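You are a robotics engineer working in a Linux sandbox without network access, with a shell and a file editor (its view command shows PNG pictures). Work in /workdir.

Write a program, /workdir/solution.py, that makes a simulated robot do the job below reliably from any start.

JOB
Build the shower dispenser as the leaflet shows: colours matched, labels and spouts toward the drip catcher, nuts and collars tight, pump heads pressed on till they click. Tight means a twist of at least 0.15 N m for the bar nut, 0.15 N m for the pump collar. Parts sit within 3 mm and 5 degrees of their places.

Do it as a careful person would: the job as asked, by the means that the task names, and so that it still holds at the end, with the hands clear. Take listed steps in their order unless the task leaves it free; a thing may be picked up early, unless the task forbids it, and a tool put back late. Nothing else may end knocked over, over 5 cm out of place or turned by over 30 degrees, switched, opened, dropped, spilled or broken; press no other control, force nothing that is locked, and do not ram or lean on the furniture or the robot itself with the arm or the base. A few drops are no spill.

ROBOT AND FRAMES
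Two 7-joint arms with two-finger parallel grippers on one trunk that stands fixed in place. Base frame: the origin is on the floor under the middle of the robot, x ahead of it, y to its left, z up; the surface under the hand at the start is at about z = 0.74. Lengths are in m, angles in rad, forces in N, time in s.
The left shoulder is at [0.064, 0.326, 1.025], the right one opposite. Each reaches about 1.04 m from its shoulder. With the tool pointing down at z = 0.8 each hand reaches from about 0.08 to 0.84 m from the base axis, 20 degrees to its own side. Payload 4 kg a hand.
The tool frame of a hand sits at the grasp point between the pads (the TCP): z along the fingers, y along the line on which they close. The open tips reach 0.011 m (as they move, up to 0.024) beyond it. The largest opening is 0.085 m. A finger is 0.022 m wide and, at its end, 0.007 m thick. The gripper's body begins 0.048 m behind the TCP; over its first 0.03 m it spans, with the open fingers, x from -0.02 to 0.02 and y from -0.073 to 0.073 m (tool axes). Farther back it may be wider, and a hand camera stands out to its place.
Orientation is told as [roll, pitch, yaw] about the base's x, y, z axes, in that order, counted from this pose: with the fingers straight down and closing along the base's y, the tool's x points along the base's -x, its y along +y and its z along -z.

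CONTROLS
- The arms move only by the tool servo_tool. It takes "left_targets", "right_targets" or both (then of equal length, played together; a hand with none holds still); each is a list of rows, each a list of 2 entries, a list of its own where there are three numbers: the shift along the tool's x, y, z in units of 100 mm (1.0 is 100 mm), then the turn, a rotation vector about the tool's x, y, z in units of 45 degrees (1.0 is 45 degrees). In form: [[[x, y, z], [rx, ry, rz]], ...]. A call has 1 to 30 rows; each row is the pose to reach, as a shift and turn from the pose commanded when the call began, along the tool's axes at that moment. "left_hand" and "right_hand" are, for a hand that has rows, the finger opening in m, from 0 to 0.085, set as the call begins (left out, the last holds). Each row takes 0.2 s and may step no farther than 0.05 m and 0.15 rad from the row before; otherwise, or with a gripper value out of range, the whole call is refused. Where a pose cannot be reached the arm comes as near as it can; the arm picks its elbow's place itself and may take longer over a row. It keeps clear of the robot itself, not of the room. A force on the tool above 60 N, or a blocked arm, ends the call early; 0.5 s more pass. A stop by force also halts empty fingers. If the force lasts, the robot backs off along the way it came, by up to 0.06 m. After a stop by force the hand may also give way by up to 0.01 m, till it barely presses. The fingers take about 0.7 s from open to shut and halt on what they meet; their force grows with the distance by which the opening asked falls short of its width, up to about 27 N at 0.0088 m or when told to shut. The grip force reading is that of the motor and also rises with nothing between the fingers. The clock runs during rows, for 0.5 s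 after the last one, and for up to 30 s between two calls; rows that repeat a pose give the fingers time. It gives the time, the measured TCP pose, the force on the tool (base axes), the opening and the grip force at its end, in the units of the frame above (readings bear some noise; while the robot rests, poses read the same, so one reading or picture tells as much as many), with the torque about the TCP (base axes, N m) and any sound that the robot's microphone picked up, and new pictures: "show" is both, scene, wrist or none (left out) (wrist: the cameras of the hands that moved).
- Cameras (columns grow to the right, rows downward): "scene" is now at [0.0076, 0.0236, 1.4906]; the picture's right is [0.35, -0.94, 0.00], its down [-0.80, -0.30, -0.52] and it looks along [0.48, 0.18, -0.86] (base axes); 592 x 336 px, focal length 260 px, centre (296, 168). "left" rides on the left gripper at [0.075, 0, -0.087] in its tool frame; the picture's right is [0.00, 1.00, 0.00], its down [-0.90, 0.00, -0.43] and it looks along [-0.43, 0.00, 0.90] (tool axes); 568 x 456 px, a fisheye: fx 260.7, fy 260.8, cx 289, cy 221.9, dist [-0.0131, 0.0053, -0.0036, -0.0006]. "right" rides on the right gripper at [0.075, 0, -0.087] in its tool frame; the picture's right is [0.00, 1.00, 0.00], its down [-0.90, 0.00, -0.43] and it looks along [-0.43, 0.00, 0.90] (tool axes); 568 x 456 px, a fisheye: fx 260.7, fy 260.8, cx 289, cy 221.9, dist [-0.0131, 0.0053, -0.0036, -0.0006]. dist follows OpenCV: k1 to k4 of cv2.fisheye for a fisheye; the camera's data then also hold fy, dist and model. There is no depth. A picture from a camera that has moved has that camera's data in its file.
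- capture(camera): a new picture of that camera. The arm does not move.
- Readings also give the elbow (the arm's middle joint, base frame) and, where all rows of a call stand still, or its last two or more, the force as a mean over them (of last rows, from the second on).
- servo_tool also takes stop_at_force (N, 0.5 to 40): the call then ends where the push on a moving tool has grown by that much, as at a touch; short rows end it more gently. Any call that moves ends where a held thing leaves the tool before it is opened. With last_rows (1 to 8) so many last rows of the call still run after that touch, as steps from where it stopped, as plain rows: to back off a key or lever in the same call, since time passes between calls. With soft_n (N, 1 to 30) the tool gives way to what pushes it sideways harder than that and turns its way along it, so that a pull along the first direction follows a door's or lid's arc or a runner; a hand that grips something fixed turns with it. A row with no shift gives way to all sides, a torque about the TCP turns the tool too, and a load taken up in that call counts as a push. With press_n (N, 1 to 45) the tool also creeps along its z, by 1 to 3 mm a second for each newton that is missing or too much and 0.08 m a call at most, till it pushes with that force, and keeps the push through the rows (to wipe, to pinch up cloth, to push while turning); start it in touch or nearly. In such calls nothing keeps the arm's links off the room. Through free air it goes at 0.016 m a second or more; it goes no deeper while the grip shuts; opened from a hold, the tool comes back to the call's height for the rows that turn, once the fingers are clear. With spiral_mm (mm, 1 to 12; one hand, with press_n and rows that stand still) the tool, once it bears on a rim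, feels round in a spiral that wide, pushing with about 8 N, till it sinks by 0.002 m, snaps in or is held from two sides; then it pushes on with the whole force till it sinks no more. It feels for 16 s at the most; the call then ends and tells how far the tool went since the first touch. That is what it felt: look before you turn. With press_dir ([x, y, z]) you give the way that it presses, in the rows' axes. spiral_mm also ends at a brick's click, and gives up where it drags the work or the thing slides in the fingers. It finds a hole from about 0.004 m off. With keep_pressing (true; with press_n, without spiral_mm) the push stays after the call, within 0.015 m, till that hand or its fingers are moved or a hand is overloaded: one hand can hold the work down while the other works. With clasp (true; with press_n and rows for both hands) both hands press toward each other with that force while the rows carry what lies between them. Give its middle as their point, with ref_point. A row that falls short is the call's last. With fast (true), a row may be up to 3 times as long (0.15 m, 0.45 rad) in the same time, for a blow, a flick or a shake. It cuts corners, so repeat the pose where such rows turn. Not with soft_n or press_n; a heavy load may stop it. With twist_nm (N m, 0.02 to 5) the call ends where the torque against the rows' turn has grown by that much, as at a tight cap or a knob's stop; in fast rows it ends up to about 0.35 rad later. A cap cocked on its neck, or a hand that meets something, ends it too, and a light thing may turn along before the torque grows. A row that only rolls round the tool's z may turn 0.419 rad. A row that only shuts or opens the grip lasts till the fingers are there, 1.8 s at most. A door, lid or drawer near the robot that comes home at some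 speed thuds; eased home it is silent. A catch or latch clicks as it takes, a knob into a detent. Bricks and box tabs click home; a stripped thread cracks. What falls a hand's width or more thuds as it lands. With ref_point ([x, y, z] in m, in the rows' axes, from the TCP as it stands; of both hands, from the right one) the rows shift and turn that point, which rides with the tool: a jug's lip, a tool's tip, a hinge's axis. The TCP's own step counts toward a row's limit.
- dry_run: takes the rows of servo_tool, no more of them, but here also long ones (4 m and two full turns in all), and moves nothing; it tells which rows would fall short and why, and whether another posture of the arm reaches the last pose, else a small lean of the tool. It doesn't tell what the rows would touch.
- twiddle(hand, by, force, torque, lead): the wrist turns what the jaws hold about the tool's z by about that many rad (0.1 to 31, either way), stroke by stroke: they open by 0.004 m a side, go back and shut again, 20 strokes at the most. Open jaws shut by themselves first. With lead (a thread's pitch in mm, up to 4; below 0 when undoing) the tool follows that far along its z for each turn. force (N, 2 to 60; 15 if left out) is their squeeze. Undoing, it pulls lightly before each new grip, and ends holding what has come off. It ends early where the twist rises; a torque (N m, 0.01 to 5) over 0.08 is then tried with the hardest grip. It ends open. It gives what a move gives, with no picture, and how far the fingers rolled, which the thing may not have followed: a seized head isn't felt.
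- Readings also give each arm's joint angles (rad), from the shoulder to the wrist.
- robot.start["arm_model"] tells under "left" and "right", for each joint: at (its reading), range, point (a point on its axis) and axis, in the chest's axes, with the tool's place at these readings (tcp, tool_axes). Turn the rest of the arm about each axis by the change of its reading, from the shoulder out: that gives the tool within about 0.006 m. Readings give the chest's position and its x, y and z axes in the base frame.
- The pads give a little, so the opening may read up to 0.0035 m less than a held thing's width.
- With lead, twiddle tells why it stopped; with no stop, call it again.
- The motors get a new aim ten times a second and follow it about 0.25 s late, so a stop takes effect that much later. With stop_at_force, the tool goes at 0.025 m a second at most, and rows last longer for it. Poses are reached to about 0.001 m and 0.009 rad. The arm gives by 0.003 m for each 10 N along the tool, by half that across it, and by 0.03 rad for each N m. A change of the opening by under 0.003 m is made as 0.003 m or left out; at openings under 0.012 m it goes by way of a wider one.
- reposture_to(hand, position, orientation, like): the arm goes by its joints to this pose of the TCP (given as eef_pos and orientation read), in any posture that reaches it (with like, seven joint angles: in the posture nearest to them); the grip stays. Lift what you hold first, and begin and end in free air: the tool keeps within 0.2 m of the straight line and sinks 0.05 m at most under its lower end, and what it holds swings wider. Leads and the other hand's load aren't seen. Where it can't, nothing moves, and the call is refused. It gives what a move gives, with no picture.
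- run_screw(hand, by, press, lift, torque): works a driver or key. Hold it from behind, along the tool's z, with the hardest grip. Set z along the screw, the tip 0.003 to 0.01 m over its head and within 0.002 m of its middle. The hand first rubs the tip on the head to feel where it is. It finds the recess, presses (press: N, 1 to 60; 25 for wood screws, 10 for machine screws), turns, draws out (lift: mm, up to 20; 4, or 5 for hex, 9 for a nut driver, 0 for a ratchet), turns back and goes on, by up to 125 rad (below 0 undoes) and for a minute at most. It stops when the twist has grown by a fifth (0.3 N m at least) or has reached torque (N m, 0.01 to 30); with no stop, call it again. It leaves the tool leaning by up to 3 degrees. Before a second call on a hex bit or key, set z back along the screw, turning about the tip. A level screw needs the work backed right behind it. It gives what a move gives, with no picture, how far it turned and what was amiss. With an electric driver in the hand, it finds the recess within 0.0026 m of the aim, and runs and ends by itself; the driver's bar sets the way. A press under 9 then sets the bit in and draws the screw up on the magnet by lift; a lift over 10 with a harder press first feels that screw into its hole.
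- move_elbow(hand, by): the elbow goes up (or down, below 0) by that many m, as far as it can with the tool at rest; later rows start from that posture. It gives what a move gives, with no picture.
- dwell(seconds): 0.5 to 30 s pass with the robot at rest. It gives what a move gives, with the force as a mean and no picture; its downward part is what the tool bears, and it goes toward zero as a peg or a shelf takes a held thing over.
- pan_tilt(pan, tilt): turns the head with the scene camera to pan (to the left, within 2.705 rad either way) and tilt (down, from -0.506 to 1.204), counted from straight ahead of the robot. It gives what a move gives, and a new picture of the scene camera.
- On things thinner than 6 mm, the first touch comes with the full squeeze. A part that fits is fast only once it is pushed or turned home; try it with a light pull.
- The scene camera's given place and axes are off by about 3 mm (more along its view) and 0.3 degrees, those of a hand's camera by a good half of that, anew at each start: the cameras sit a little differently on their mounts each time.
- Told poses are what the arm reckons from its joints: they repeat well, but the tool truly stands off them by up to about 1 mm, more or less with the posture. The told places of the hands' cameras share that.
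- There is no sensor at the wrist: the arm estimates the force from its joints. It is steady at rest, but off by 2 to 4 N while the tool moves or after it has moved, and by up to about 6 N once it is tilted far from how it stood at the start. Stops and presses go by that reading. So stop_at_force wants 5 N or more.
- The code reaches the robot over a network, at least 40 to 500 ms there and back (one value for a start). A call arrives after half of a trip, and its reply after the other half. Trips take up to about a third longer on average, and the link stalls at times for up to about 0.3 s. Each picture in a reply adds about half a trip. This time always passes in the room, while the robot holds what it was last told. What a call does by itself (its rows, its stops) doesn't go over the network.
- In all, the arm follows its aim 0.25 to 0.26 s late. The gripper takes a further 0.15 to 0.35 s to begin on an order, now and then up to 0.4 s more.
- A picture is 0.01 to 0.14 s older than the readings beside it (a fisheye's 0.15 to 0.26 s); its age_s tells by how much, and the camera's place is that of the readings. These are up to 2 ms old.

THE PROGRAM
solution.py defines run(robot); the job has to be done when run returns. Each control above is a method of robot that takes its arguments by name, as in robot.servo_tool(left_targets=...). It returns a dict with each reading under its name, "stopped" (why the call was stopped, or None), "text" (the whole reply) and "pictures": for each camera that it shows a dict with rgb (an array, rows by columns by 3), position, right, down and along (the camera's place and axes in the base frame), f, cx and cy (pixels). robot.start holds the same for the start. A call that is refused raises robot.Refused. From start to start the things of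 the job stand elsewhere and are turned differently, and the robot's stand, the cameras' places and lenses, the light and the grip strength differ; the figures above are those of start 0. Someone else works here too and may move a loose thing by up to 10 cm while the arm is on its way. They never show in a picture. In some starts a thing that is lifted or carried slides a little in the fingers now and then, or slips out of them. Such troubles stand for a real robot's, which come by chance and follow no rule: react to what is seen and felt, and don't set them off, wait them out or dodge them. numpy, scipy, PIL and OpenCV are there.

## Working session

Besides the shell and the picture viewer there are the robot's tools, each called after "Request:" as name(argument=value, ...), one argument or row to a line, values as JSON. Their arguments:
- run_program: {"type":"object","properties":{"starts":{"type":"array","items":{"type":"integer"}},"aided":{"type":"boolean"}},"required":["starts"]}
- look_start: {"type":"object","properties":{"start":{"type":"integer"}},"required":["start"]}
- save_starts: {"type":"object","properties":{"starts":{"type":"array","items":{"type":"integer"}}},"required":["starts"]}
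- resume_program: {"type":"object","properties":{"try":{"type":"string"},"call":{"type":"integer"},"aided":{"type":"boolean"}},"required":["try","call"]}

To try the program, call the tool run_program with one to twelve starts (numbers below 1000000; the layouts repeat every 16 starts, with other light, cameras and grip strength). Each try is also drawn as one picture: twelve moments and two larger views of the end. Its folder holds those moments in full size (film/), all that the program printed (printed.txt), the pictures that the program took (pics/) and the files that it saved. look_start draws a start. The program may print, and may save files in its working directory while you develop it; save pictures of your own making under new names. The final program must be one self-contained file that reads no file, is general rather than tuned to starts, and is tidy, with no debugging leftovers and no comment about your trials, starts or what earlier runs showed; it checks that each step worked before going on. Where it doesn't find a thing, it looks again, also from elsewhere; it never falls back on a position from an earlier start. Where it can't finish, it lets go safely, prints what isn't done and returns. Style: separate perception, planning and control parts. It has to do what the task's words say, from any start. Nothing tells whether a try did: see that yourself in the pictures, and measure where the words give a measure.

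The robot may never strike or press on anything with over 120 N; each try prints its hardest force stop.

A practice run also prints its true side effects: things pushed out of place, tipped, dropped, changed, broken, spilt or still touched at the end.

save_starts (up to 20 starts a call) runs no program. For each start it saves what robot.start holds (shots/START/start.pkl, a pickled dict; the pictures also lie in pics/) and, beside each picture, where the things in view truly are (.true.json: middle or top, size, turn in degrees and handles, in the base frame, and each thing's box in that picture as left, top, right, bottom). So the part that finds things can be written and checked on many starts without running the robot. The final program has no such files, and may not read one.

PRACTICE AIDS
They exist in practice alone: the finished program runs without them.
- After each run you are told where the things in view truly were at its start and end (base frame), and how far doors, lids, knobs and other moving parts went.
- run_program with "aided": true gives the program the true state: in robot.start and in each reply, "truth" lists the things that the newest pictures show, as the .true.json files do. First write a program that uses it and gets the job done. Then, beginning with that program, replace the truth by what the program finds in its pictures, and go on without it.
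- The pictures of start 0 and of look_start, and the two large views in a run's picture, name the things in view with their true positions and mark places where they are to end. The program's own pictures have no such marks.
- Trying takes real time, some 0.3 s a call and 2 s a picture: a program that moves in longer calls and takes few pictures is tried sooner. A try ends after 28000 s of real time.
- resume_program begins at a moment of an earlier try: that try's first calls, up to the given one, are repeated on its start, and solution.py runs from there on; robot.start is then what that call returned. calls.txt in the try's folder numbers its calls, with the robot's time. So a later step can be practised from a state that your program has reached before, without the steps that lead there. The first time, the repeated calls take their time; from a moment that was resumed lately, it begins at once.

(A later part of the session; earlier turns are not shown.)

View /tmp/a.png

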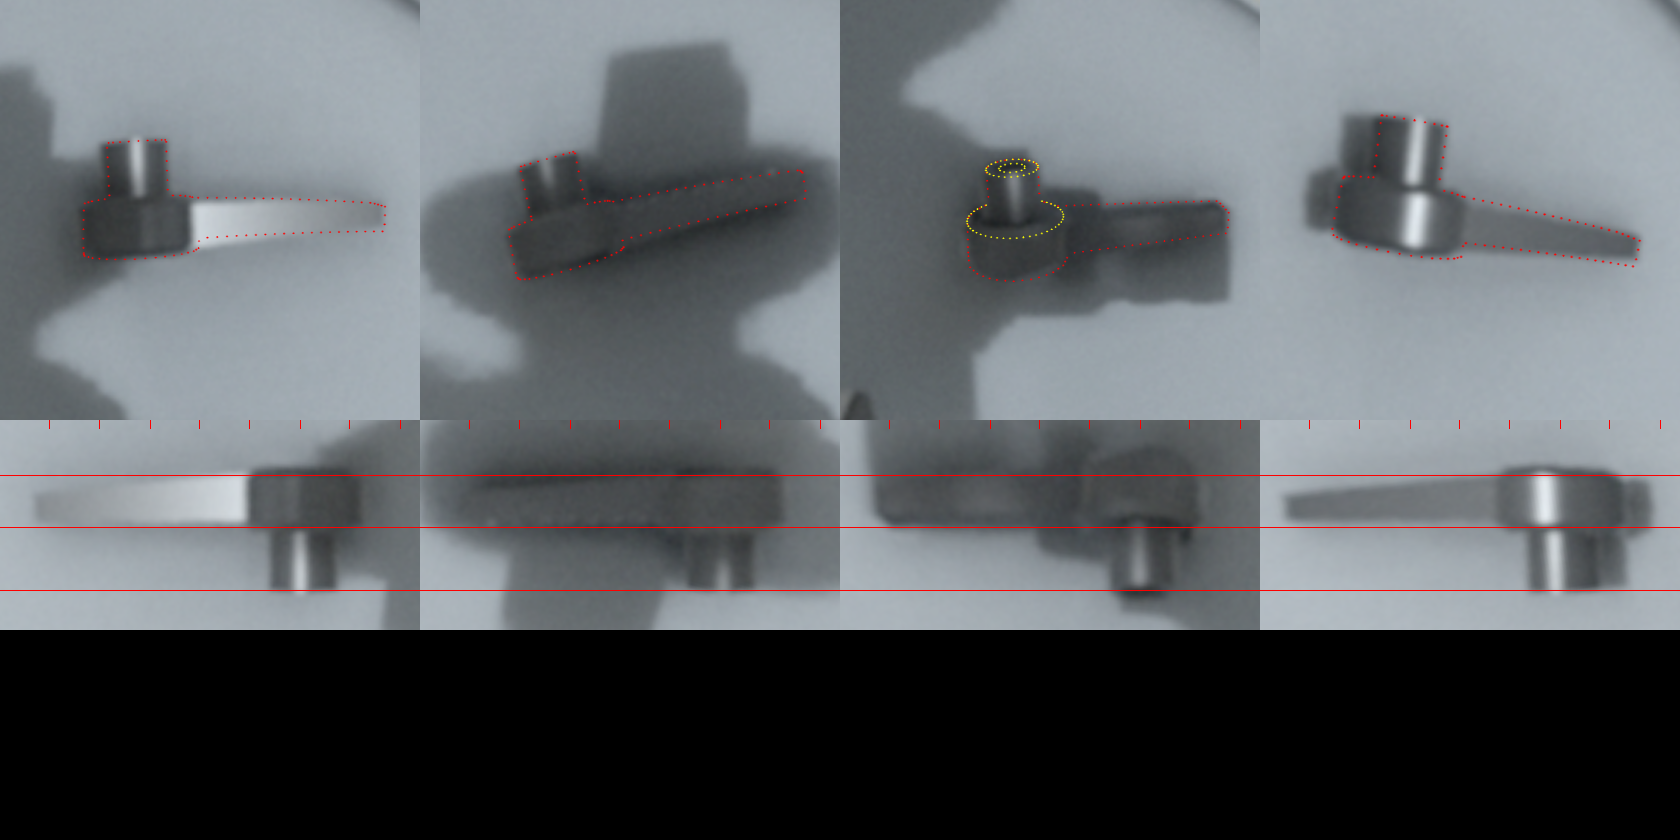

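```bash
cd /workdir && wc -l src/* && cat src/a_geometry* src/b_kit*
```

```text
   332 src/a_geometry.py
   227 src/b_kit.py
   469 src/c_perception.py
   395 src/d_planning.py
   150 src/e_control.py
   526 src/f_job.py
  2099 total
"""Builds the shower dispenser with the left arm, guided by its hand camera.

Sections: geometry, the kit, perception, planning, control, the job.
Lengths are in m, angles in rad, forces in N; poses are 4 x 4 matrices.
"""
from contextlib import suppress
from dataclasses import dataclass
from functools import lru_cache
from itertools import product
from typing import NamedTuple

import cv2
import numpy as np
from scipy.fft import fft2, ifft2
from scipy.optimize import least_squares
from scipy.spatial.transform import Rotation

# =============================================================================
# Geometry
# =============================================================================

UP = np.array([0.0, 0.0, 1.0])
FINGERS_DOWN = np.diag([-1.0, 1.0, -1.0])
TURN = 2 * np.pi


def wrap(angle, period=TURN):
    return (angle + period / 2) % period - period / 2


def heading(yaw):
    return np.array([np.cos(yaw), np.sin(yaw), 0.0])


def bearing(vector):
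    return np.arctan2(vector[1], vector[0])


def turned(rotation_vector):
    return Rotation.from_rotvec(rotation_vector).as_matrix()


def turn_of(matrix):
    return Rotation.from_matrix(matrix).as_rotvec()


def frame(position=(0, 0, 0), axes=np.eye(3)):
    pose = np.eye(4)
    pose[:3, :3], pose[:3, 3] = axes, position
    return pose


def upright(position, yaw=0.0):
    return frame(position, turned(UP * yaw))


def inverse(pose):
    return np.linalg.inv(pose)


def carry(pose, points):
    """Points given in a frame, expressed in the frame's parent."""
    return np.asarray(points) @ pose[:3, :3].T + pose[:3, 3]


def nudged(pose, twist):
    """The pose shifted by twist[:3] and turned about its origin by twist[3:]."""
    return frame(pose[:3, 3] + twist[:3], turned(twist[3:]) @ pose[:3, :3])


def yaw_of(pose):
    return bearing(pose[:3, 0])


def tilt_of(pose):
    return np.arccos(np.clip(pose[2, 2], -1, 1))


def at_height(point, z):
    return np.array([point[0], point[1], z])


def spacing(a, b):
    """Horizontal distance between two points."""
    return np.hypot(a[0] - b[0], a[1] - b[1])


class Hand(NamedTuple):
    """A pose of the tool. Yaw is counted on through whole turns; a positive
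    pitch leans the wrist away from the camera's side, about the closing axis."""
    position: np.ndarray
    yaw: float
    pitch: float = 0.0
    roll: float = 0.0

    @property
    def pose(self):
        axes = Rotation.from_euler("xyz", [self.roll, self.pitch, self.yaw]).as_matrix()
        return frame(self.position, axes @ FINGERS_DOWN)

    def at(self, position):
        return self._replace(position=np.asarray(position, float))

    def raised(self, by):
        return self.at(self.position + UP * by)

    def at_height(self, z):
        return self.at(at_height(self.position, z))


def hand_of(pose, yaw_near):
    roll, pitch, yaw = Rotation.from_matrix(pose[:3, :3] @ FINGERS_DOWN).as_euler("xyz")
    return Hand(pose[:3, 3], yaw_near + wrap(yaw - yaw_near), pitch, roll)


class Block(NamedTuple):
    """An upright prism with a rounded rectangle for its outline."""
    length: float
    width: float
    bottom: float
    top: float
    corner: float = 0.0
    x: float = 0.0
    y: float = 0.0
    holes: tuple = ()       # (offset along x, radius) of round holes through it
    sharp: bool = True      # whether its edges show well in a picture

    def shifted(self, by):
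        return self._replace(x=self.x + by[0], y=self.y + by[1],
                             bottom=self.bottom + by[2], top=self.top + by[2])

    def margin(self, points):
        """How far outside the outline the points lie, seen from above."""
        x, y = points[..., 0] - self.x, points[..., 1] - self.y
        a = np.abs(x) - self.length / 2 + self.corner
        b = np.abs(y) - self.width / 2 + self.corner
        side = (np.hypot(np.maximum(a, 0), np.maximum(b, 0))
                + np.minimum(np.maximum(a, b), 0) - self.corner)
        for offset, radius in self.holes:
            side = np.maximum(side, radius - np.hypot(x - offset, y))
        return side

    def skin(self, pitch=0.006):
        """Points spread over the block's surface."""
        sizes = np.array([self.length, self.width, self.top - self.bottom])
        axes = [np.linspace(-size / 2, size / 2, 2 + int(size / pitch)) for size in sizes]
        grid = np.stack(np.meshgrid(*axes), -1).reshape(-1, 3)
        points = grid + (self.x, self.y, (self.bottom + self.top) / 2)
        margin = self.margin(points)
        outer = (margin > -pitch) | np.isclose(np.abs(grid[:, 2]), sizes[2] / 2)
        return np.vstack([points[outer & (margin < 0.001)], self.corners()])

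    def corners(self):
        """Points whose hull is the block, with round corners as polygons."""
        angles = (np.arange(16) + 0.5) * TURN / 16
        c, s = np.cos(angles), np.sin(angles)
        x = self.x + np.sign(c) * (self.length / 2 - self.corner) + c * self.corner
        y = self.y + np.sign(s) * (self.width / 2 - self.corner) + s * self.corner
        return np.unique([(a, b, z) for a, b in zip(x, y) for z in (self.bottom, self.top)], axis=0)

    def rim(self):
        """Edge samples round the top face and its holes."""
        a, b = self.length / 2 - self.corner, self.width / 2 - self.corner
        wall, pieces = self.top - self.bottom, []
        for k, (sx, sy) in enumerate(((1, 1), (-1, 1), (-1, -1), (1, -1))):
            centre = np.array([self.x + sx * a, self.y + sy * b, self.top])
            start = centre + self.corner * heading((k + 1) * TURN / 4)
            side = 2 * (b if k % 2 else a) * heading((k + 2) * TURN / 4)
            pieces += [arc(centre, self.corner, wall, k * TURN / 4, TURN / 4),
                       segment(start, start + side, wall)]
        for offset, radius in self.holes:
            hole = arc([self.x + offset, self.y, self.top], radius, wall)
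            hole[:, OUTWARD] *= -1
            pieces.append(hole)
        return np.vstack(pieces)


def disc(radius, bottom, top, bore=0.0, **more):
    return Block(2 * radius, 2 * radius, bottom, top, radius,
                 holes=((0.0, bore),) if bore else (), **more)


# An edge sample is a row: its point, the edge's direction, the direction away
# from the material, the height of the wall under it, the length it stands for.
POINT, ALONG, OUTWARD, WALL, SHARE = slice(0, 3), slice(3, 6), slice(6, 9), 9, 10


def arc(centre, radius, wall, start=0.0, sweep=TURN):
    count = int(np.ceil(radius * sweep / 0.0015))
    angles = start + (np.arange(count) + 0.5) * sweep / max(count, 1)
    rows = [[*(centre + radius * heading(a)), *heading(a + TURN / 4), *heading(a),
             wall, radius * sweep / count] for a in angles]
    return np.reshape(rows, (-1, 11))


def circles(z, *radii):
    return [arc([0, 0, z], radius, 0) for radius in radii]


def segment(start, end, wall):
    """A straight edge with the material on its left."""
    run = np.subtract(end, start)
    length = np.linalg.norm(run)
    count = int(np.ceil(length / (0.002 if length < 0.06 else 0.004) - 1e-6))
    rows = [[*(start + run * (k + 0.5) / count), *run / length,
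             *heading(bearing(run) - TURN / 4), wall, length / count] for k in range(count)]
    return np.reshape(rows, (-1, 11))


def flanks(x, y, bottom, top):
    """The two upright edges of an outline seen from the side of +x."""
    return np.vstack([segment([x, side * y, bottom], [x, side * y, top], 0) for side in (-1, 1)])


class Shape:
    """A rigid body: blocks for its bulk, edge samples for its look."""

    def __init__(self, blocks, edges=(), period=TURN):
        self.blocks = list(blocks)
        self.period = period    # the turn after which it looks the same; 0 if round
        self.top = max(block.top for block in self.blocks)
        self.hull = np.vstack([block.corners() for block in self.blocks])
        self.middle = (self.hull.min(axis=0) + self.hull.max(axis=0)) / 2
        self.radius = np.hypot(*self.hull[:, :2].T).max()
        self.drawn = list(edges)
        self.edges = np.vstack([np.zeros((0, 11)), *self.drawn,
                                *(block.rim() for block in self.blocks if block.sharp)])
        self.edge_length = self.edges[:, SHARE].sum()

    def with_parts(self, parts):
        """This shape together with others, given as (shape, offset)."""
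        blocks, edges = list(self.blocks), list(self.drawn)
        for shape, offset in parts:
            blocks += [block.shifted(offset) for block in shape.blocks]
            edges += [rows + np.r_[offset, np.zeros(8)] for rows in shape.drawn]
        return Shape(blocks, edges, self.period)

    def showing(self, *edges):
        """The same bulk with other edge samples."""
        return Shape([block._replace(sharp=False) for block in self.blocks], edges, self.period)

    def look(self, eye, close=False):
        """The edge samples that an eye above can see, and how clearly each shows.
        Seen close up, the feet of the walls show well too."""
        edges, sight = self.edges, eye - self.edges[:, POINT]
        feet = edges - np.outer(edges[:, WALL], np.r_[UP, np.zeros(8)])
        walled = np.sum(sight * edges[:, OUTWARD], axis=1) > 0
        normals = np.cross(sight, edges[:, ALONG])
        subtended = (walled * edges[:, WALL] * np.abs(normals[:, 2])
                     / np.linalg.norm(normals, axis=1) / np.linalg.norm(sight, axis=1))
        weights = np.r_[np.where(subtended > 0.002, 0.4, 1.0),
                        (subtended > 0.011) * (1.0 if close else 0.3 * (edges[:, WALL] < 0.02))]
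        edges, shown = np.vstack([edges, feet]), weights > 0
        shown[shown] = self.shows(edges[shown, POINT], eye)
        return edges[shown], weights[shown]

    def shows(self, points, eye):
        """Which points of its surface the shape leaves in sight of an eye above."""
        rays = (eye - points) / np.maximum(eye[2] - points[:, 2:], 0.001)
        shown = np.ones(len(points), bool)
        for block in self.blocks:
            low = np.maximum(block.bottom - points[:, 2], 0.0005)
            high = block.top - points[:, 2]
            under = np.flatnonzero(shown & (high > low))
            rises = np.linspace(low[under], high[under], 2 + int((block.top - block.bottom) / 0.008))
            on_the_way = points[under] + rises[..., None] * rays[under]
            shown[under] = block.margin(on_the_way).min(axis=0) > -0.0002
        return shown


def basin(length, width, depth, corner, wall=0.003):
    """An open box."""
    blocks = [Block(length, width, 0, wall, corner, sharp=False)]
    for side in (-0.5, 0.5):
        blocks += [Block(wall, width - corner, 0, depth, x=side * (length - wall), sharp=False),
                   Block(length - corner, wall, 0, depth, y=side * (width - wall), sharp=False)]
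    return Shape(blocks, [Block(length, width, 0, depth, corner).rim()],
                 TURN / 4 if length == width else np.pi)


class Solid:
    """How a body looks from any side: the outline of its convex lumps, each the
    hull of some blocks, and the rims on the faces that look up and down."""

    def __init__(self, lumps, upper=(), lower=(), period=TURN):
        self.lumps = [np.vstack([block.corners() for block in lump]) for lump in lumps]
        self.rims = [(side, rim) for side, rims in ((1, upper), (-1, lower)) for rim in rims]
        self.period, self.hull = period, np.vstack(self.lumps)
        self.middle = (self.hull.min(axis=0) + self.hull.max(axis=0)) / 2
        self.radius = np.linalg.norm(self.hull - self.middle, axis=1).max()
        self.edge_length = 4 * self.radius

    def look(self, eye, close=False):
        """The edge samples that an eye can see, and how clearly each shows."""
        axes = np.linalg.svd([self.middle - eye])[2]

        def flat(points):
            depth, *across = axes @ (points - eye).T
            return (across / depth).T

        def covered(points, lumps):
            inside = np.zeros(len(points), bool)
            for corners in (flat(outlines[k]) for k in lumps):
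                sides, rays = np.roll(corners, -1, axis=0) - corners, flat(points)[:, None] - corners
                inside |= np.all(sides[:, 0] * rays[..., 1] > sides[:, 1] * rays[..., 0], axis=1)
            return inside

        outlines = [lump[cv2.convexHull(flat(lump).astype(np.float32), returnPoints=False)[:, 0]]
                    for lump in self.lumps]
        every, pieces = range(len(outlines)), []
        for k, outline in enumerate(outlines):
            edges = polygon(outline)
            pieces.append((edges[~covered(edges[:, POINT], set(every) - {k})], 1.0))
        for side, rim in self.rims:
            if side * (eye[2] - rim[0, 2]) > 0.3 * np.linalg.norm(eye - self.middle):
                nearer = [k for k in every if np.min(side * (self.lumps[k][:, 2] - rim[0, 2])) > -1e-4]
                pieces.append((rim[~covered(rim[:, POINT], nearer)], 0.7))
        return (np.vstack([edges for edges, _ in pieces]),
                np.concatenate([np.full(len(edges), weight) for edges, weight in pieces]))


def polygon(corners):
    """Edge samples all round a polygon in space."""
    runs = np.roll(corners, -1, axis=0) - corners
    lengths = np.linalg.norm(runs, axis=1)
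    ends, count = np.cumsum(lengths), int(np.clip(lengths.sum() / 0.002, 8, 150))
    marks = (np.arange(count) + 0.5) * ends[-1] / count
    side = np.searchsorted(ends, marks)
    rows = np.zeros((count, 11))
    rows[:, ALONG], rows[:, SHARE] = runs[side] / lengths[side, None], ends[-1] / count
    rows[:, POINT] = corners[side] + rows[:, ALONG] * (marks - (ends - lengths)[side])[:, None]
    return rows


# =============================================================================
# The kit. Each shape has its origin at the middle of its foot, its length
# along x and its front (label, spout, the stand's catcher side) toward -y.
# =============================================================================

TABLE = 0.740
TRAY = TABLE + 0.004
POCKETS = (-0.072, 0.0, 0.072)
POSTS = (-0.122, 0.122)
RACK_HOLES = tuple((x, 0, 0.004) for x in (-0.070, 0.0, 0.070))

WIDE_TRAY = basin(0.299, 0.279, 0.009, 0.008)
SQUARE_TRAY = basin(0.278, 0.278, 0.009, 0.008)
STAND = Shape([Block(0.2735, 0.1255, 0, 0.0105, 0.004, y=-0.027),
               Block(0.204, 0.060, 0.012, 0.025, sharp=False,
                     holes=tuple((x, 0.026) for x in POCKETS)),
               *(disc(0.006, 0.012, 0.109, x=x, sharp=False) for x in POSTS),
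               *(disc(0.003, 0.109, 0.129, x=x) for x in POSTS)],
              [arc([x, 0, 0.0123], 0.016, 0) for x in POCKETS])
DOTS = STAND.showing(*STAND.drawn)
RACK = Shape([Block(0.210, 0.032, 0.099, 0.103),
              *(Block(0.006, 0.032, 0, 0.099, x=x, sharp=False) for x in (-0.102, 0.102))],
             period=np.pi)
CATCHER = basin(0.200, 0.034, 0.018, 0.005)
FLASK = Shape([Block(0.050, 0.050, 0, 0.089, 0.008),
               Block(0.040, 0.040, 0.089, 0.096, 0.008, sharp=False),
               disc(0.012, 0.096, 0.128, 0.0094)], period=TURN / 4)
BAR = Shape([Block(0.2675, 0.044, 0, 0.008, 0.001,
                   holes=(*((x, 0.0142) for x in POCKETS), *((x, 0.0037) for x in POSTS)))],
            period=np.pi)
NUT = Shape([disc(0.007, 0, 0.003, sharp=False), disc(0.0121, 0.003, 0.013, 0.0035)], period=0)
RING = Shape([disc(0.0185, 0, 0.008, 0.0135)], period=0)
CORE = Shape([disc(0.0027, 0, 0.077, sharp=False), disc(0.008, 0.077, 0.100, sharp=False),
              disc(0.0125, 0.100, 0.1018), disc(0.0063, 0.1018, 0.1168),
              disc(0.003, 0.1168, 0.129)], period=0)
COLLAR = Shape([disc(0.0166, 0, 0.018, 0.0074, sharp=False)],
               [arc([0, 0, 0.018], 0.0166, 0.018), arc([0, 0, 0.018], 0.0074, 0)], period=0)
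HEAD = Shape([disc(0.006, 0, 0.0125, sharp=False), disc(0.0114, 0.0125, 0.021, sharp=False),
              disc(0.0121, 0.021, 0.023), Block(0.008, 0.042, 0.014, 0.0195, y=-0.031, sharp=False)],
             [arc([0, 0, 0], 0.006, 0), arc([0, 0, 0.0125], 0.0114, 0),
              segment([-0.0058, -0.0125, 0.0205], [-0.0039, -0.0520, 0.0200], 0.006),
              segment([-0.0039, -0.0520, 0.0200], [0.0039, -0.0520, 0.0200], 0.006),
              segment([0.0039, -0.0520, 0.0200], [0.0058, -0.0125, 0.0205], 0.006)])

# How parts look to the camera of the hand that holds them, from the side of +x.
HELD_FLASK = FLASK.showing(Block(0.050, 0.050, 0, 0, 0.008).rim(), flanks(0.0203, 0.0243, 0.006, 0.08),
                           disc(0.012, 0.128, 0.128, 0.0094).rim(), flanks(0.002, 0.012, 0.108, 0.126),
                           *(arc([-0.017, y, 0.090], 0.008, 0, start, TURN / 4)
                             for y, start in ((0.017, TURN / 4), (-0.017, TURN / 2))))
HELD_CORE = CORE.showing(CORE.edges, flanks(0, 0.0027, 0, 0.077), arc([0, 0, 0], 0.0027, 0),
                         flanks(0.001, 0.008, 0.079, 0.100), arc([0, 0, 0.077], 0.008, 0))

FULL_RACK = RACK.with_parts([(CORE, hole) for hole in RACK_HOLES])
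COLOURS = ("orange", "green", "blue")       # in the order of their strongest channel

ACROSS, ANY_YAW = (0, np.pi), tuple(np.arange(24) * TURN / 24)
BESIDE_SPOUT = tuple(side * TURN / 4 + skew for side in (1, -1) for skew in (0, 0.6, -0.6))
ALL_ROUND = tuple(heading(yaw) for yaw in ANY_YAW)
ENDS, SIDES = ALL_ROUND[::12], ALL_ROUND[6::12]


class Rescue(NamedTuple):
    """How a part that has fallen is found, held and set down; all in its own frame."""
    solid: Solid
    waists: tuple                               # the points over which the pads may close
    closings: tuple = ALL_ROUND                 # the lines on which they may close
    landings: tuple = (UP, *ALL_ROUND, -UP)     # what may point up when it is set down
    two_faced: bool = False                     # whether it is the same upside down


CATCHER_RESCUE = Rescue(
    Solid([CATCHER.blocks], [CATCHER.edges, Block(0.193, 0.027, 0, 0.018, 0.003).rim()],
          [Block(0.200, 0.034, 0, 0, 0.005).rim()], np.pi),
    tuple((x, 0, 0.009) for x in (0, -0.04, 0.04, -0.08, 0.08)), (*SIDES, UP, -UP), (UP, *ENDS, -UP))
FLASK_RESCUE = Rescue(
    Solid([[Block(0.050, 0.050, 0.005, 0.089, 0.008), Block(0.042, 0.042, 0, 0.096, 0.006)],
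           FLASK.blocks[2:]], circles(0.128, 0.012, 0.0094), period=TURN / 4),
    ((0, 0, 0.068), (0, 0, 0.080), (0, 0, 0.045)), landings=(UP, *ALL_ROUND))
BAR_RESCUE = Rescue(
    Solid([BAR.blocks], [BAR.edges], [BAR.blocks[0]._replace(top=0).rim()], np.pi),
    tuple((x, 0, 0.005) for x in (0, -0.036, 0.036, -0.07, 0.07, -0.1, 0.1)), SIDES, (UP,), two_faced=True)
NUT_RESCUE = Rescue(
    Solid([[block] for block in NUT.blocks], circles(0.013, 0.0121, 0.0035),
          circles(0.003, 0.0121) + circles(0, 0.007, 0.0035), 0),
    ((0, 0, 0.008), (0, 0, 0.013)))
RING_RESCUE = Rescue(
    Solid([RING.blocks], circles(0.008, 0.0185, 0.0135), circles(0, 0.0185, 0.0135), 0),
    ((0, 0, 0.005),), landings=(UP, *ALL_ROUND), two_faced=True)
CORE_RESCUE = Rescue(
    Solid([[disc(0.0027, 0, 0.067)], [disc(0.0027, 0.067, 0.068), CORE.blocks[1]],
           *([block] for block in CORE.blocks[2:])], circles(0.1018, 0.0125), circles(0.1, 0.0125), 0),
    ((0, 0, 0.120),), landings=ALL_ROUND)
COLLAR_RESCUE = Rescue(
    Solid([COLLAR.blocks], circles(0.018, 0.0166, 0.0074),
          circles(0, 0.0166, 0.014) + circles(0.016, 0.0074), 0),
    ((0, 0, 0.009), (0, 0, 0.016)))
HEAD_RESCUE = Rescue(
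    Solid([HEAD.blocks[:1], HEAD.blocks[1:3], [Block(0.0116, 0.001, 0.013, 0.0205, y=-0.010),
                                               Block(0.0078, 0.001, 0.0145, 0.020, y=-0.0515)]],
          circles(0.023, 0.0121), circles(0.0125, 0.0114) + circles(0, 0.006, 0.003)),
    ((0, 0, 0.017),), (*ENDS, *SIDES), (UP, *ENDS, -UP))


@dataclass(eq=False)
class Kind:
    """How things of one kind are found and, if they are parts, held and fitted."""
    name: str
    shape: Shape
    rests: tuple            # the poses in which it may lie, but for its place and yaw
    rescue: Rescue = None
    span: float = 0.0       # its width between the pads
    tips: float = 0.0       # the height over its foot down to which the fingers go
    grips: tuple = ANY_YAW  # the yaws of the hand, relative to it, that suit it
    seatings: int = 24      # how many ways round it fits its seat
    entry: float = 0.0      # the height over its seat at which it may first touch
    caught: float = 0.0     # from this height over its seat, it drops in by itself
    guide: float = None     # over this height, the stand's edges at the seat guide it
    drive: float = 0.0      # the last stretch, by which it is screwed or pressed on
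    lead: float = 0.0       # its thread's pitch
    paint: tuple = None     # the radius and height at which its colour shows
    stations: tuple = (0,)  # where along its length it may be held
    dip: float = 0.0        # how much lower than its tip a leaning finger's corner may go
    held: Shape = None      # its look in the hand, where that differs
    play: float = 0.003     # how far it may turn as the pads close on it

    @property
    def long(self):
        return self.shape.period == np.pi


def resting(*heights, tilt=0.0):
    return tuple(frame((0, 0, z), turned([tilt, 0, 0])) for z in heights)


CATCHERS = Kind("drip catcher", CATCHER, resting(TRAY), CATCHER_RESCUE, span=0.034, tips=0.009,
                grips=ACROSS, seatings=2, entry=0.008, caught=0.0025,
                stations=(0, -0.021, 0.021, -0.042, 0.042))
FLASKS = Kind("flask", FLASK, resting(TRAY), FLASK_RESCUE, span=0.050, tips=0.071, grips=ANY_YAW[::6],
              seatings=1, entry=0.013, caught=0.008, guide=0.0, paint=(0.019, 0.092), held=HELD_FLASK)
BARS = Kind("bar", BAR, resting(TRAY + 0.012, TRAY), BAR_RESCUE, span=0.044, tips=0.0007,
            grips=ACROSS, seatings=2, entry=0.031, caught=0.012, stations=(0, -0.036, 0.036))
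NUTS = Kind("nut", NUT, resting(TRAY), NUT_RESCUE, span=0.024, tips=0.0015,
            entry=0.012, caught=0.003, guide=0.11, drive=0.006, lead=0.001)
RINGS = Kind("ring", RING, resting(TRAY), RING_RESCUE, span=0.037, tips=0.0012,
             entry=0.023, caught=0.012, guide=0.13, paint=(0.016, 0.008))
CORES = Kind("pump core", CORE, resting(TRAY + 0.004), CORE_RESCUE, span=0.013, tips=0.104,
             entry=0.100, caught=0.015, guide=0.13, held=HELD_CORE)
COLLARS = Kind("collar", COLLAR, resting(TRAY), COLLAR_RESCUE, span=0.033, tips=0.0035,
               entry=0.042, caught=0.005, guide=0.13, drive=0.006, lead=0.002)
HEADS = Kind("pump head", HEAD, resting(TRAY, tilt=0.05) + resting(TRAY + 0.002, tilt=0.3), HEAD_RESCUE,
             span=0.0246, tips=0.0105, grips=BESIDE_SPOUT, seatings=1,
             entry=0.012, caught=0.003, guide=0.15, drive=0.006, dip=0.0075, play=0.04)
STANDS = Kind("stand", STAND, resting(TABLE))
RACKS = Kind("rack of pump cores", FULL_RACK, resting(TRAY))
SQUARE_TRAYS = Kind("tray under the bar", SQUARE_TRAY, resting(TABLE))
WIDE_TRAYS = Kind("tray under the rack", WIDE_TRAY, resting(TABLE))


@dataclass(eq=False)
class Thing:
    """One thing on the table, and where it was last seen."""
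    kind: Kind
    colour: str = None
    pose: np.ndarray = None
    shape: Shape = None
    fallen: bool = False    # whether it may lie any way up
    strayed: bool = False   # whether it may also be far from its pose

    def __post_init__(self):
        self.shape = self.shape or self.kind.shape

    @property
    def position(self):
        return self.pose[:3, 3]

    @property
    def middle(self):
        return carry(self.pose, self.shape.middle)


class Step(NamedTuple):
    kind: Kind
    seat: tuple             # where its foot ends, in the stand's frame
    colour: str = None

    def __str__(self):
        return f"{self.colour or ''} {self.kind.name}".strip()


def leaflet(dot_colours):
    """The leaflet's steps in their order, given the colours of the stand's dots."""
    columns = list(zip(POCKETS, dot_colours))
    return [Step(CATCHERS, (0, -0.0633, 0.012)),
            *(Step(FLASKS, (x, 0, 0.012), colour) for x, colour in columns),
            Step(BARS, (0, 0, 0.109)),
            *(Step(NUTS, (x, 0, 0.117)) for x in POSTS),
            *(Step(RINGS, (x, 0, 0.117), colour) for x, colour in columns),
            *(Step(CORES, (x, 0, 0.040)) for x in POCKETS),
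            *(Step(COLLARS, (x, 0, 0.127)) for x in POCKETS),
            *(Step(HEADS, (x, 0, 0.157)) for x in POCKETS)]


CAMERA = np.array([0.075, 0.0, -0.087])     # in the tool frame


def tip_reach(opening):
    """How far the fingertips stand beyond the TCP; the fingers swing on links."""
    link = 0.05715
    return 0.011 + np.sqrt(link ** 2 - (opening / 2 - 0.0056) ** 2) - 0.766 * link


def hand_blocks(opening):
    """The gripper and its camera, in the tool frame."""
    tip, half, knuckle = tip_reach(opening), opening / 2, 0.069 - (0.085 - opening) ** 2
    blocks = [Block(0.016, 0.070, -0.055, -0.048), Block(0.040, 0.070, -0.100, -0.055),
              disc(0.040, -0.300, -0.098),
              Block(0.022, 0.040, -0.120, -0.080, x=-0.048),
              Block(0.060, 0.028, -0.125, -0.080, x=0.068),
              Block(0.050, 0.094, -0.170, -0.130, x=0.055)]
    for side in (-1, 1):
        blocks += [Block(0.022, 0.008, tip - 0.038, tip, y=side * (half + 0.004)),
                   Block(0.039, 0.031, tip - 0.062, tip - 0.038, y=side * (half + 0.0155))]
        for outer, back in zip(np.linspace(half + 0.031, knuckle, 4)[1:], (0.053, 0.067, 0.082)):
            blocks.append(Block(0.027, 0.030, -0.092, tip - back, y=side * (outer - 0.015)))
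    return blocks
```

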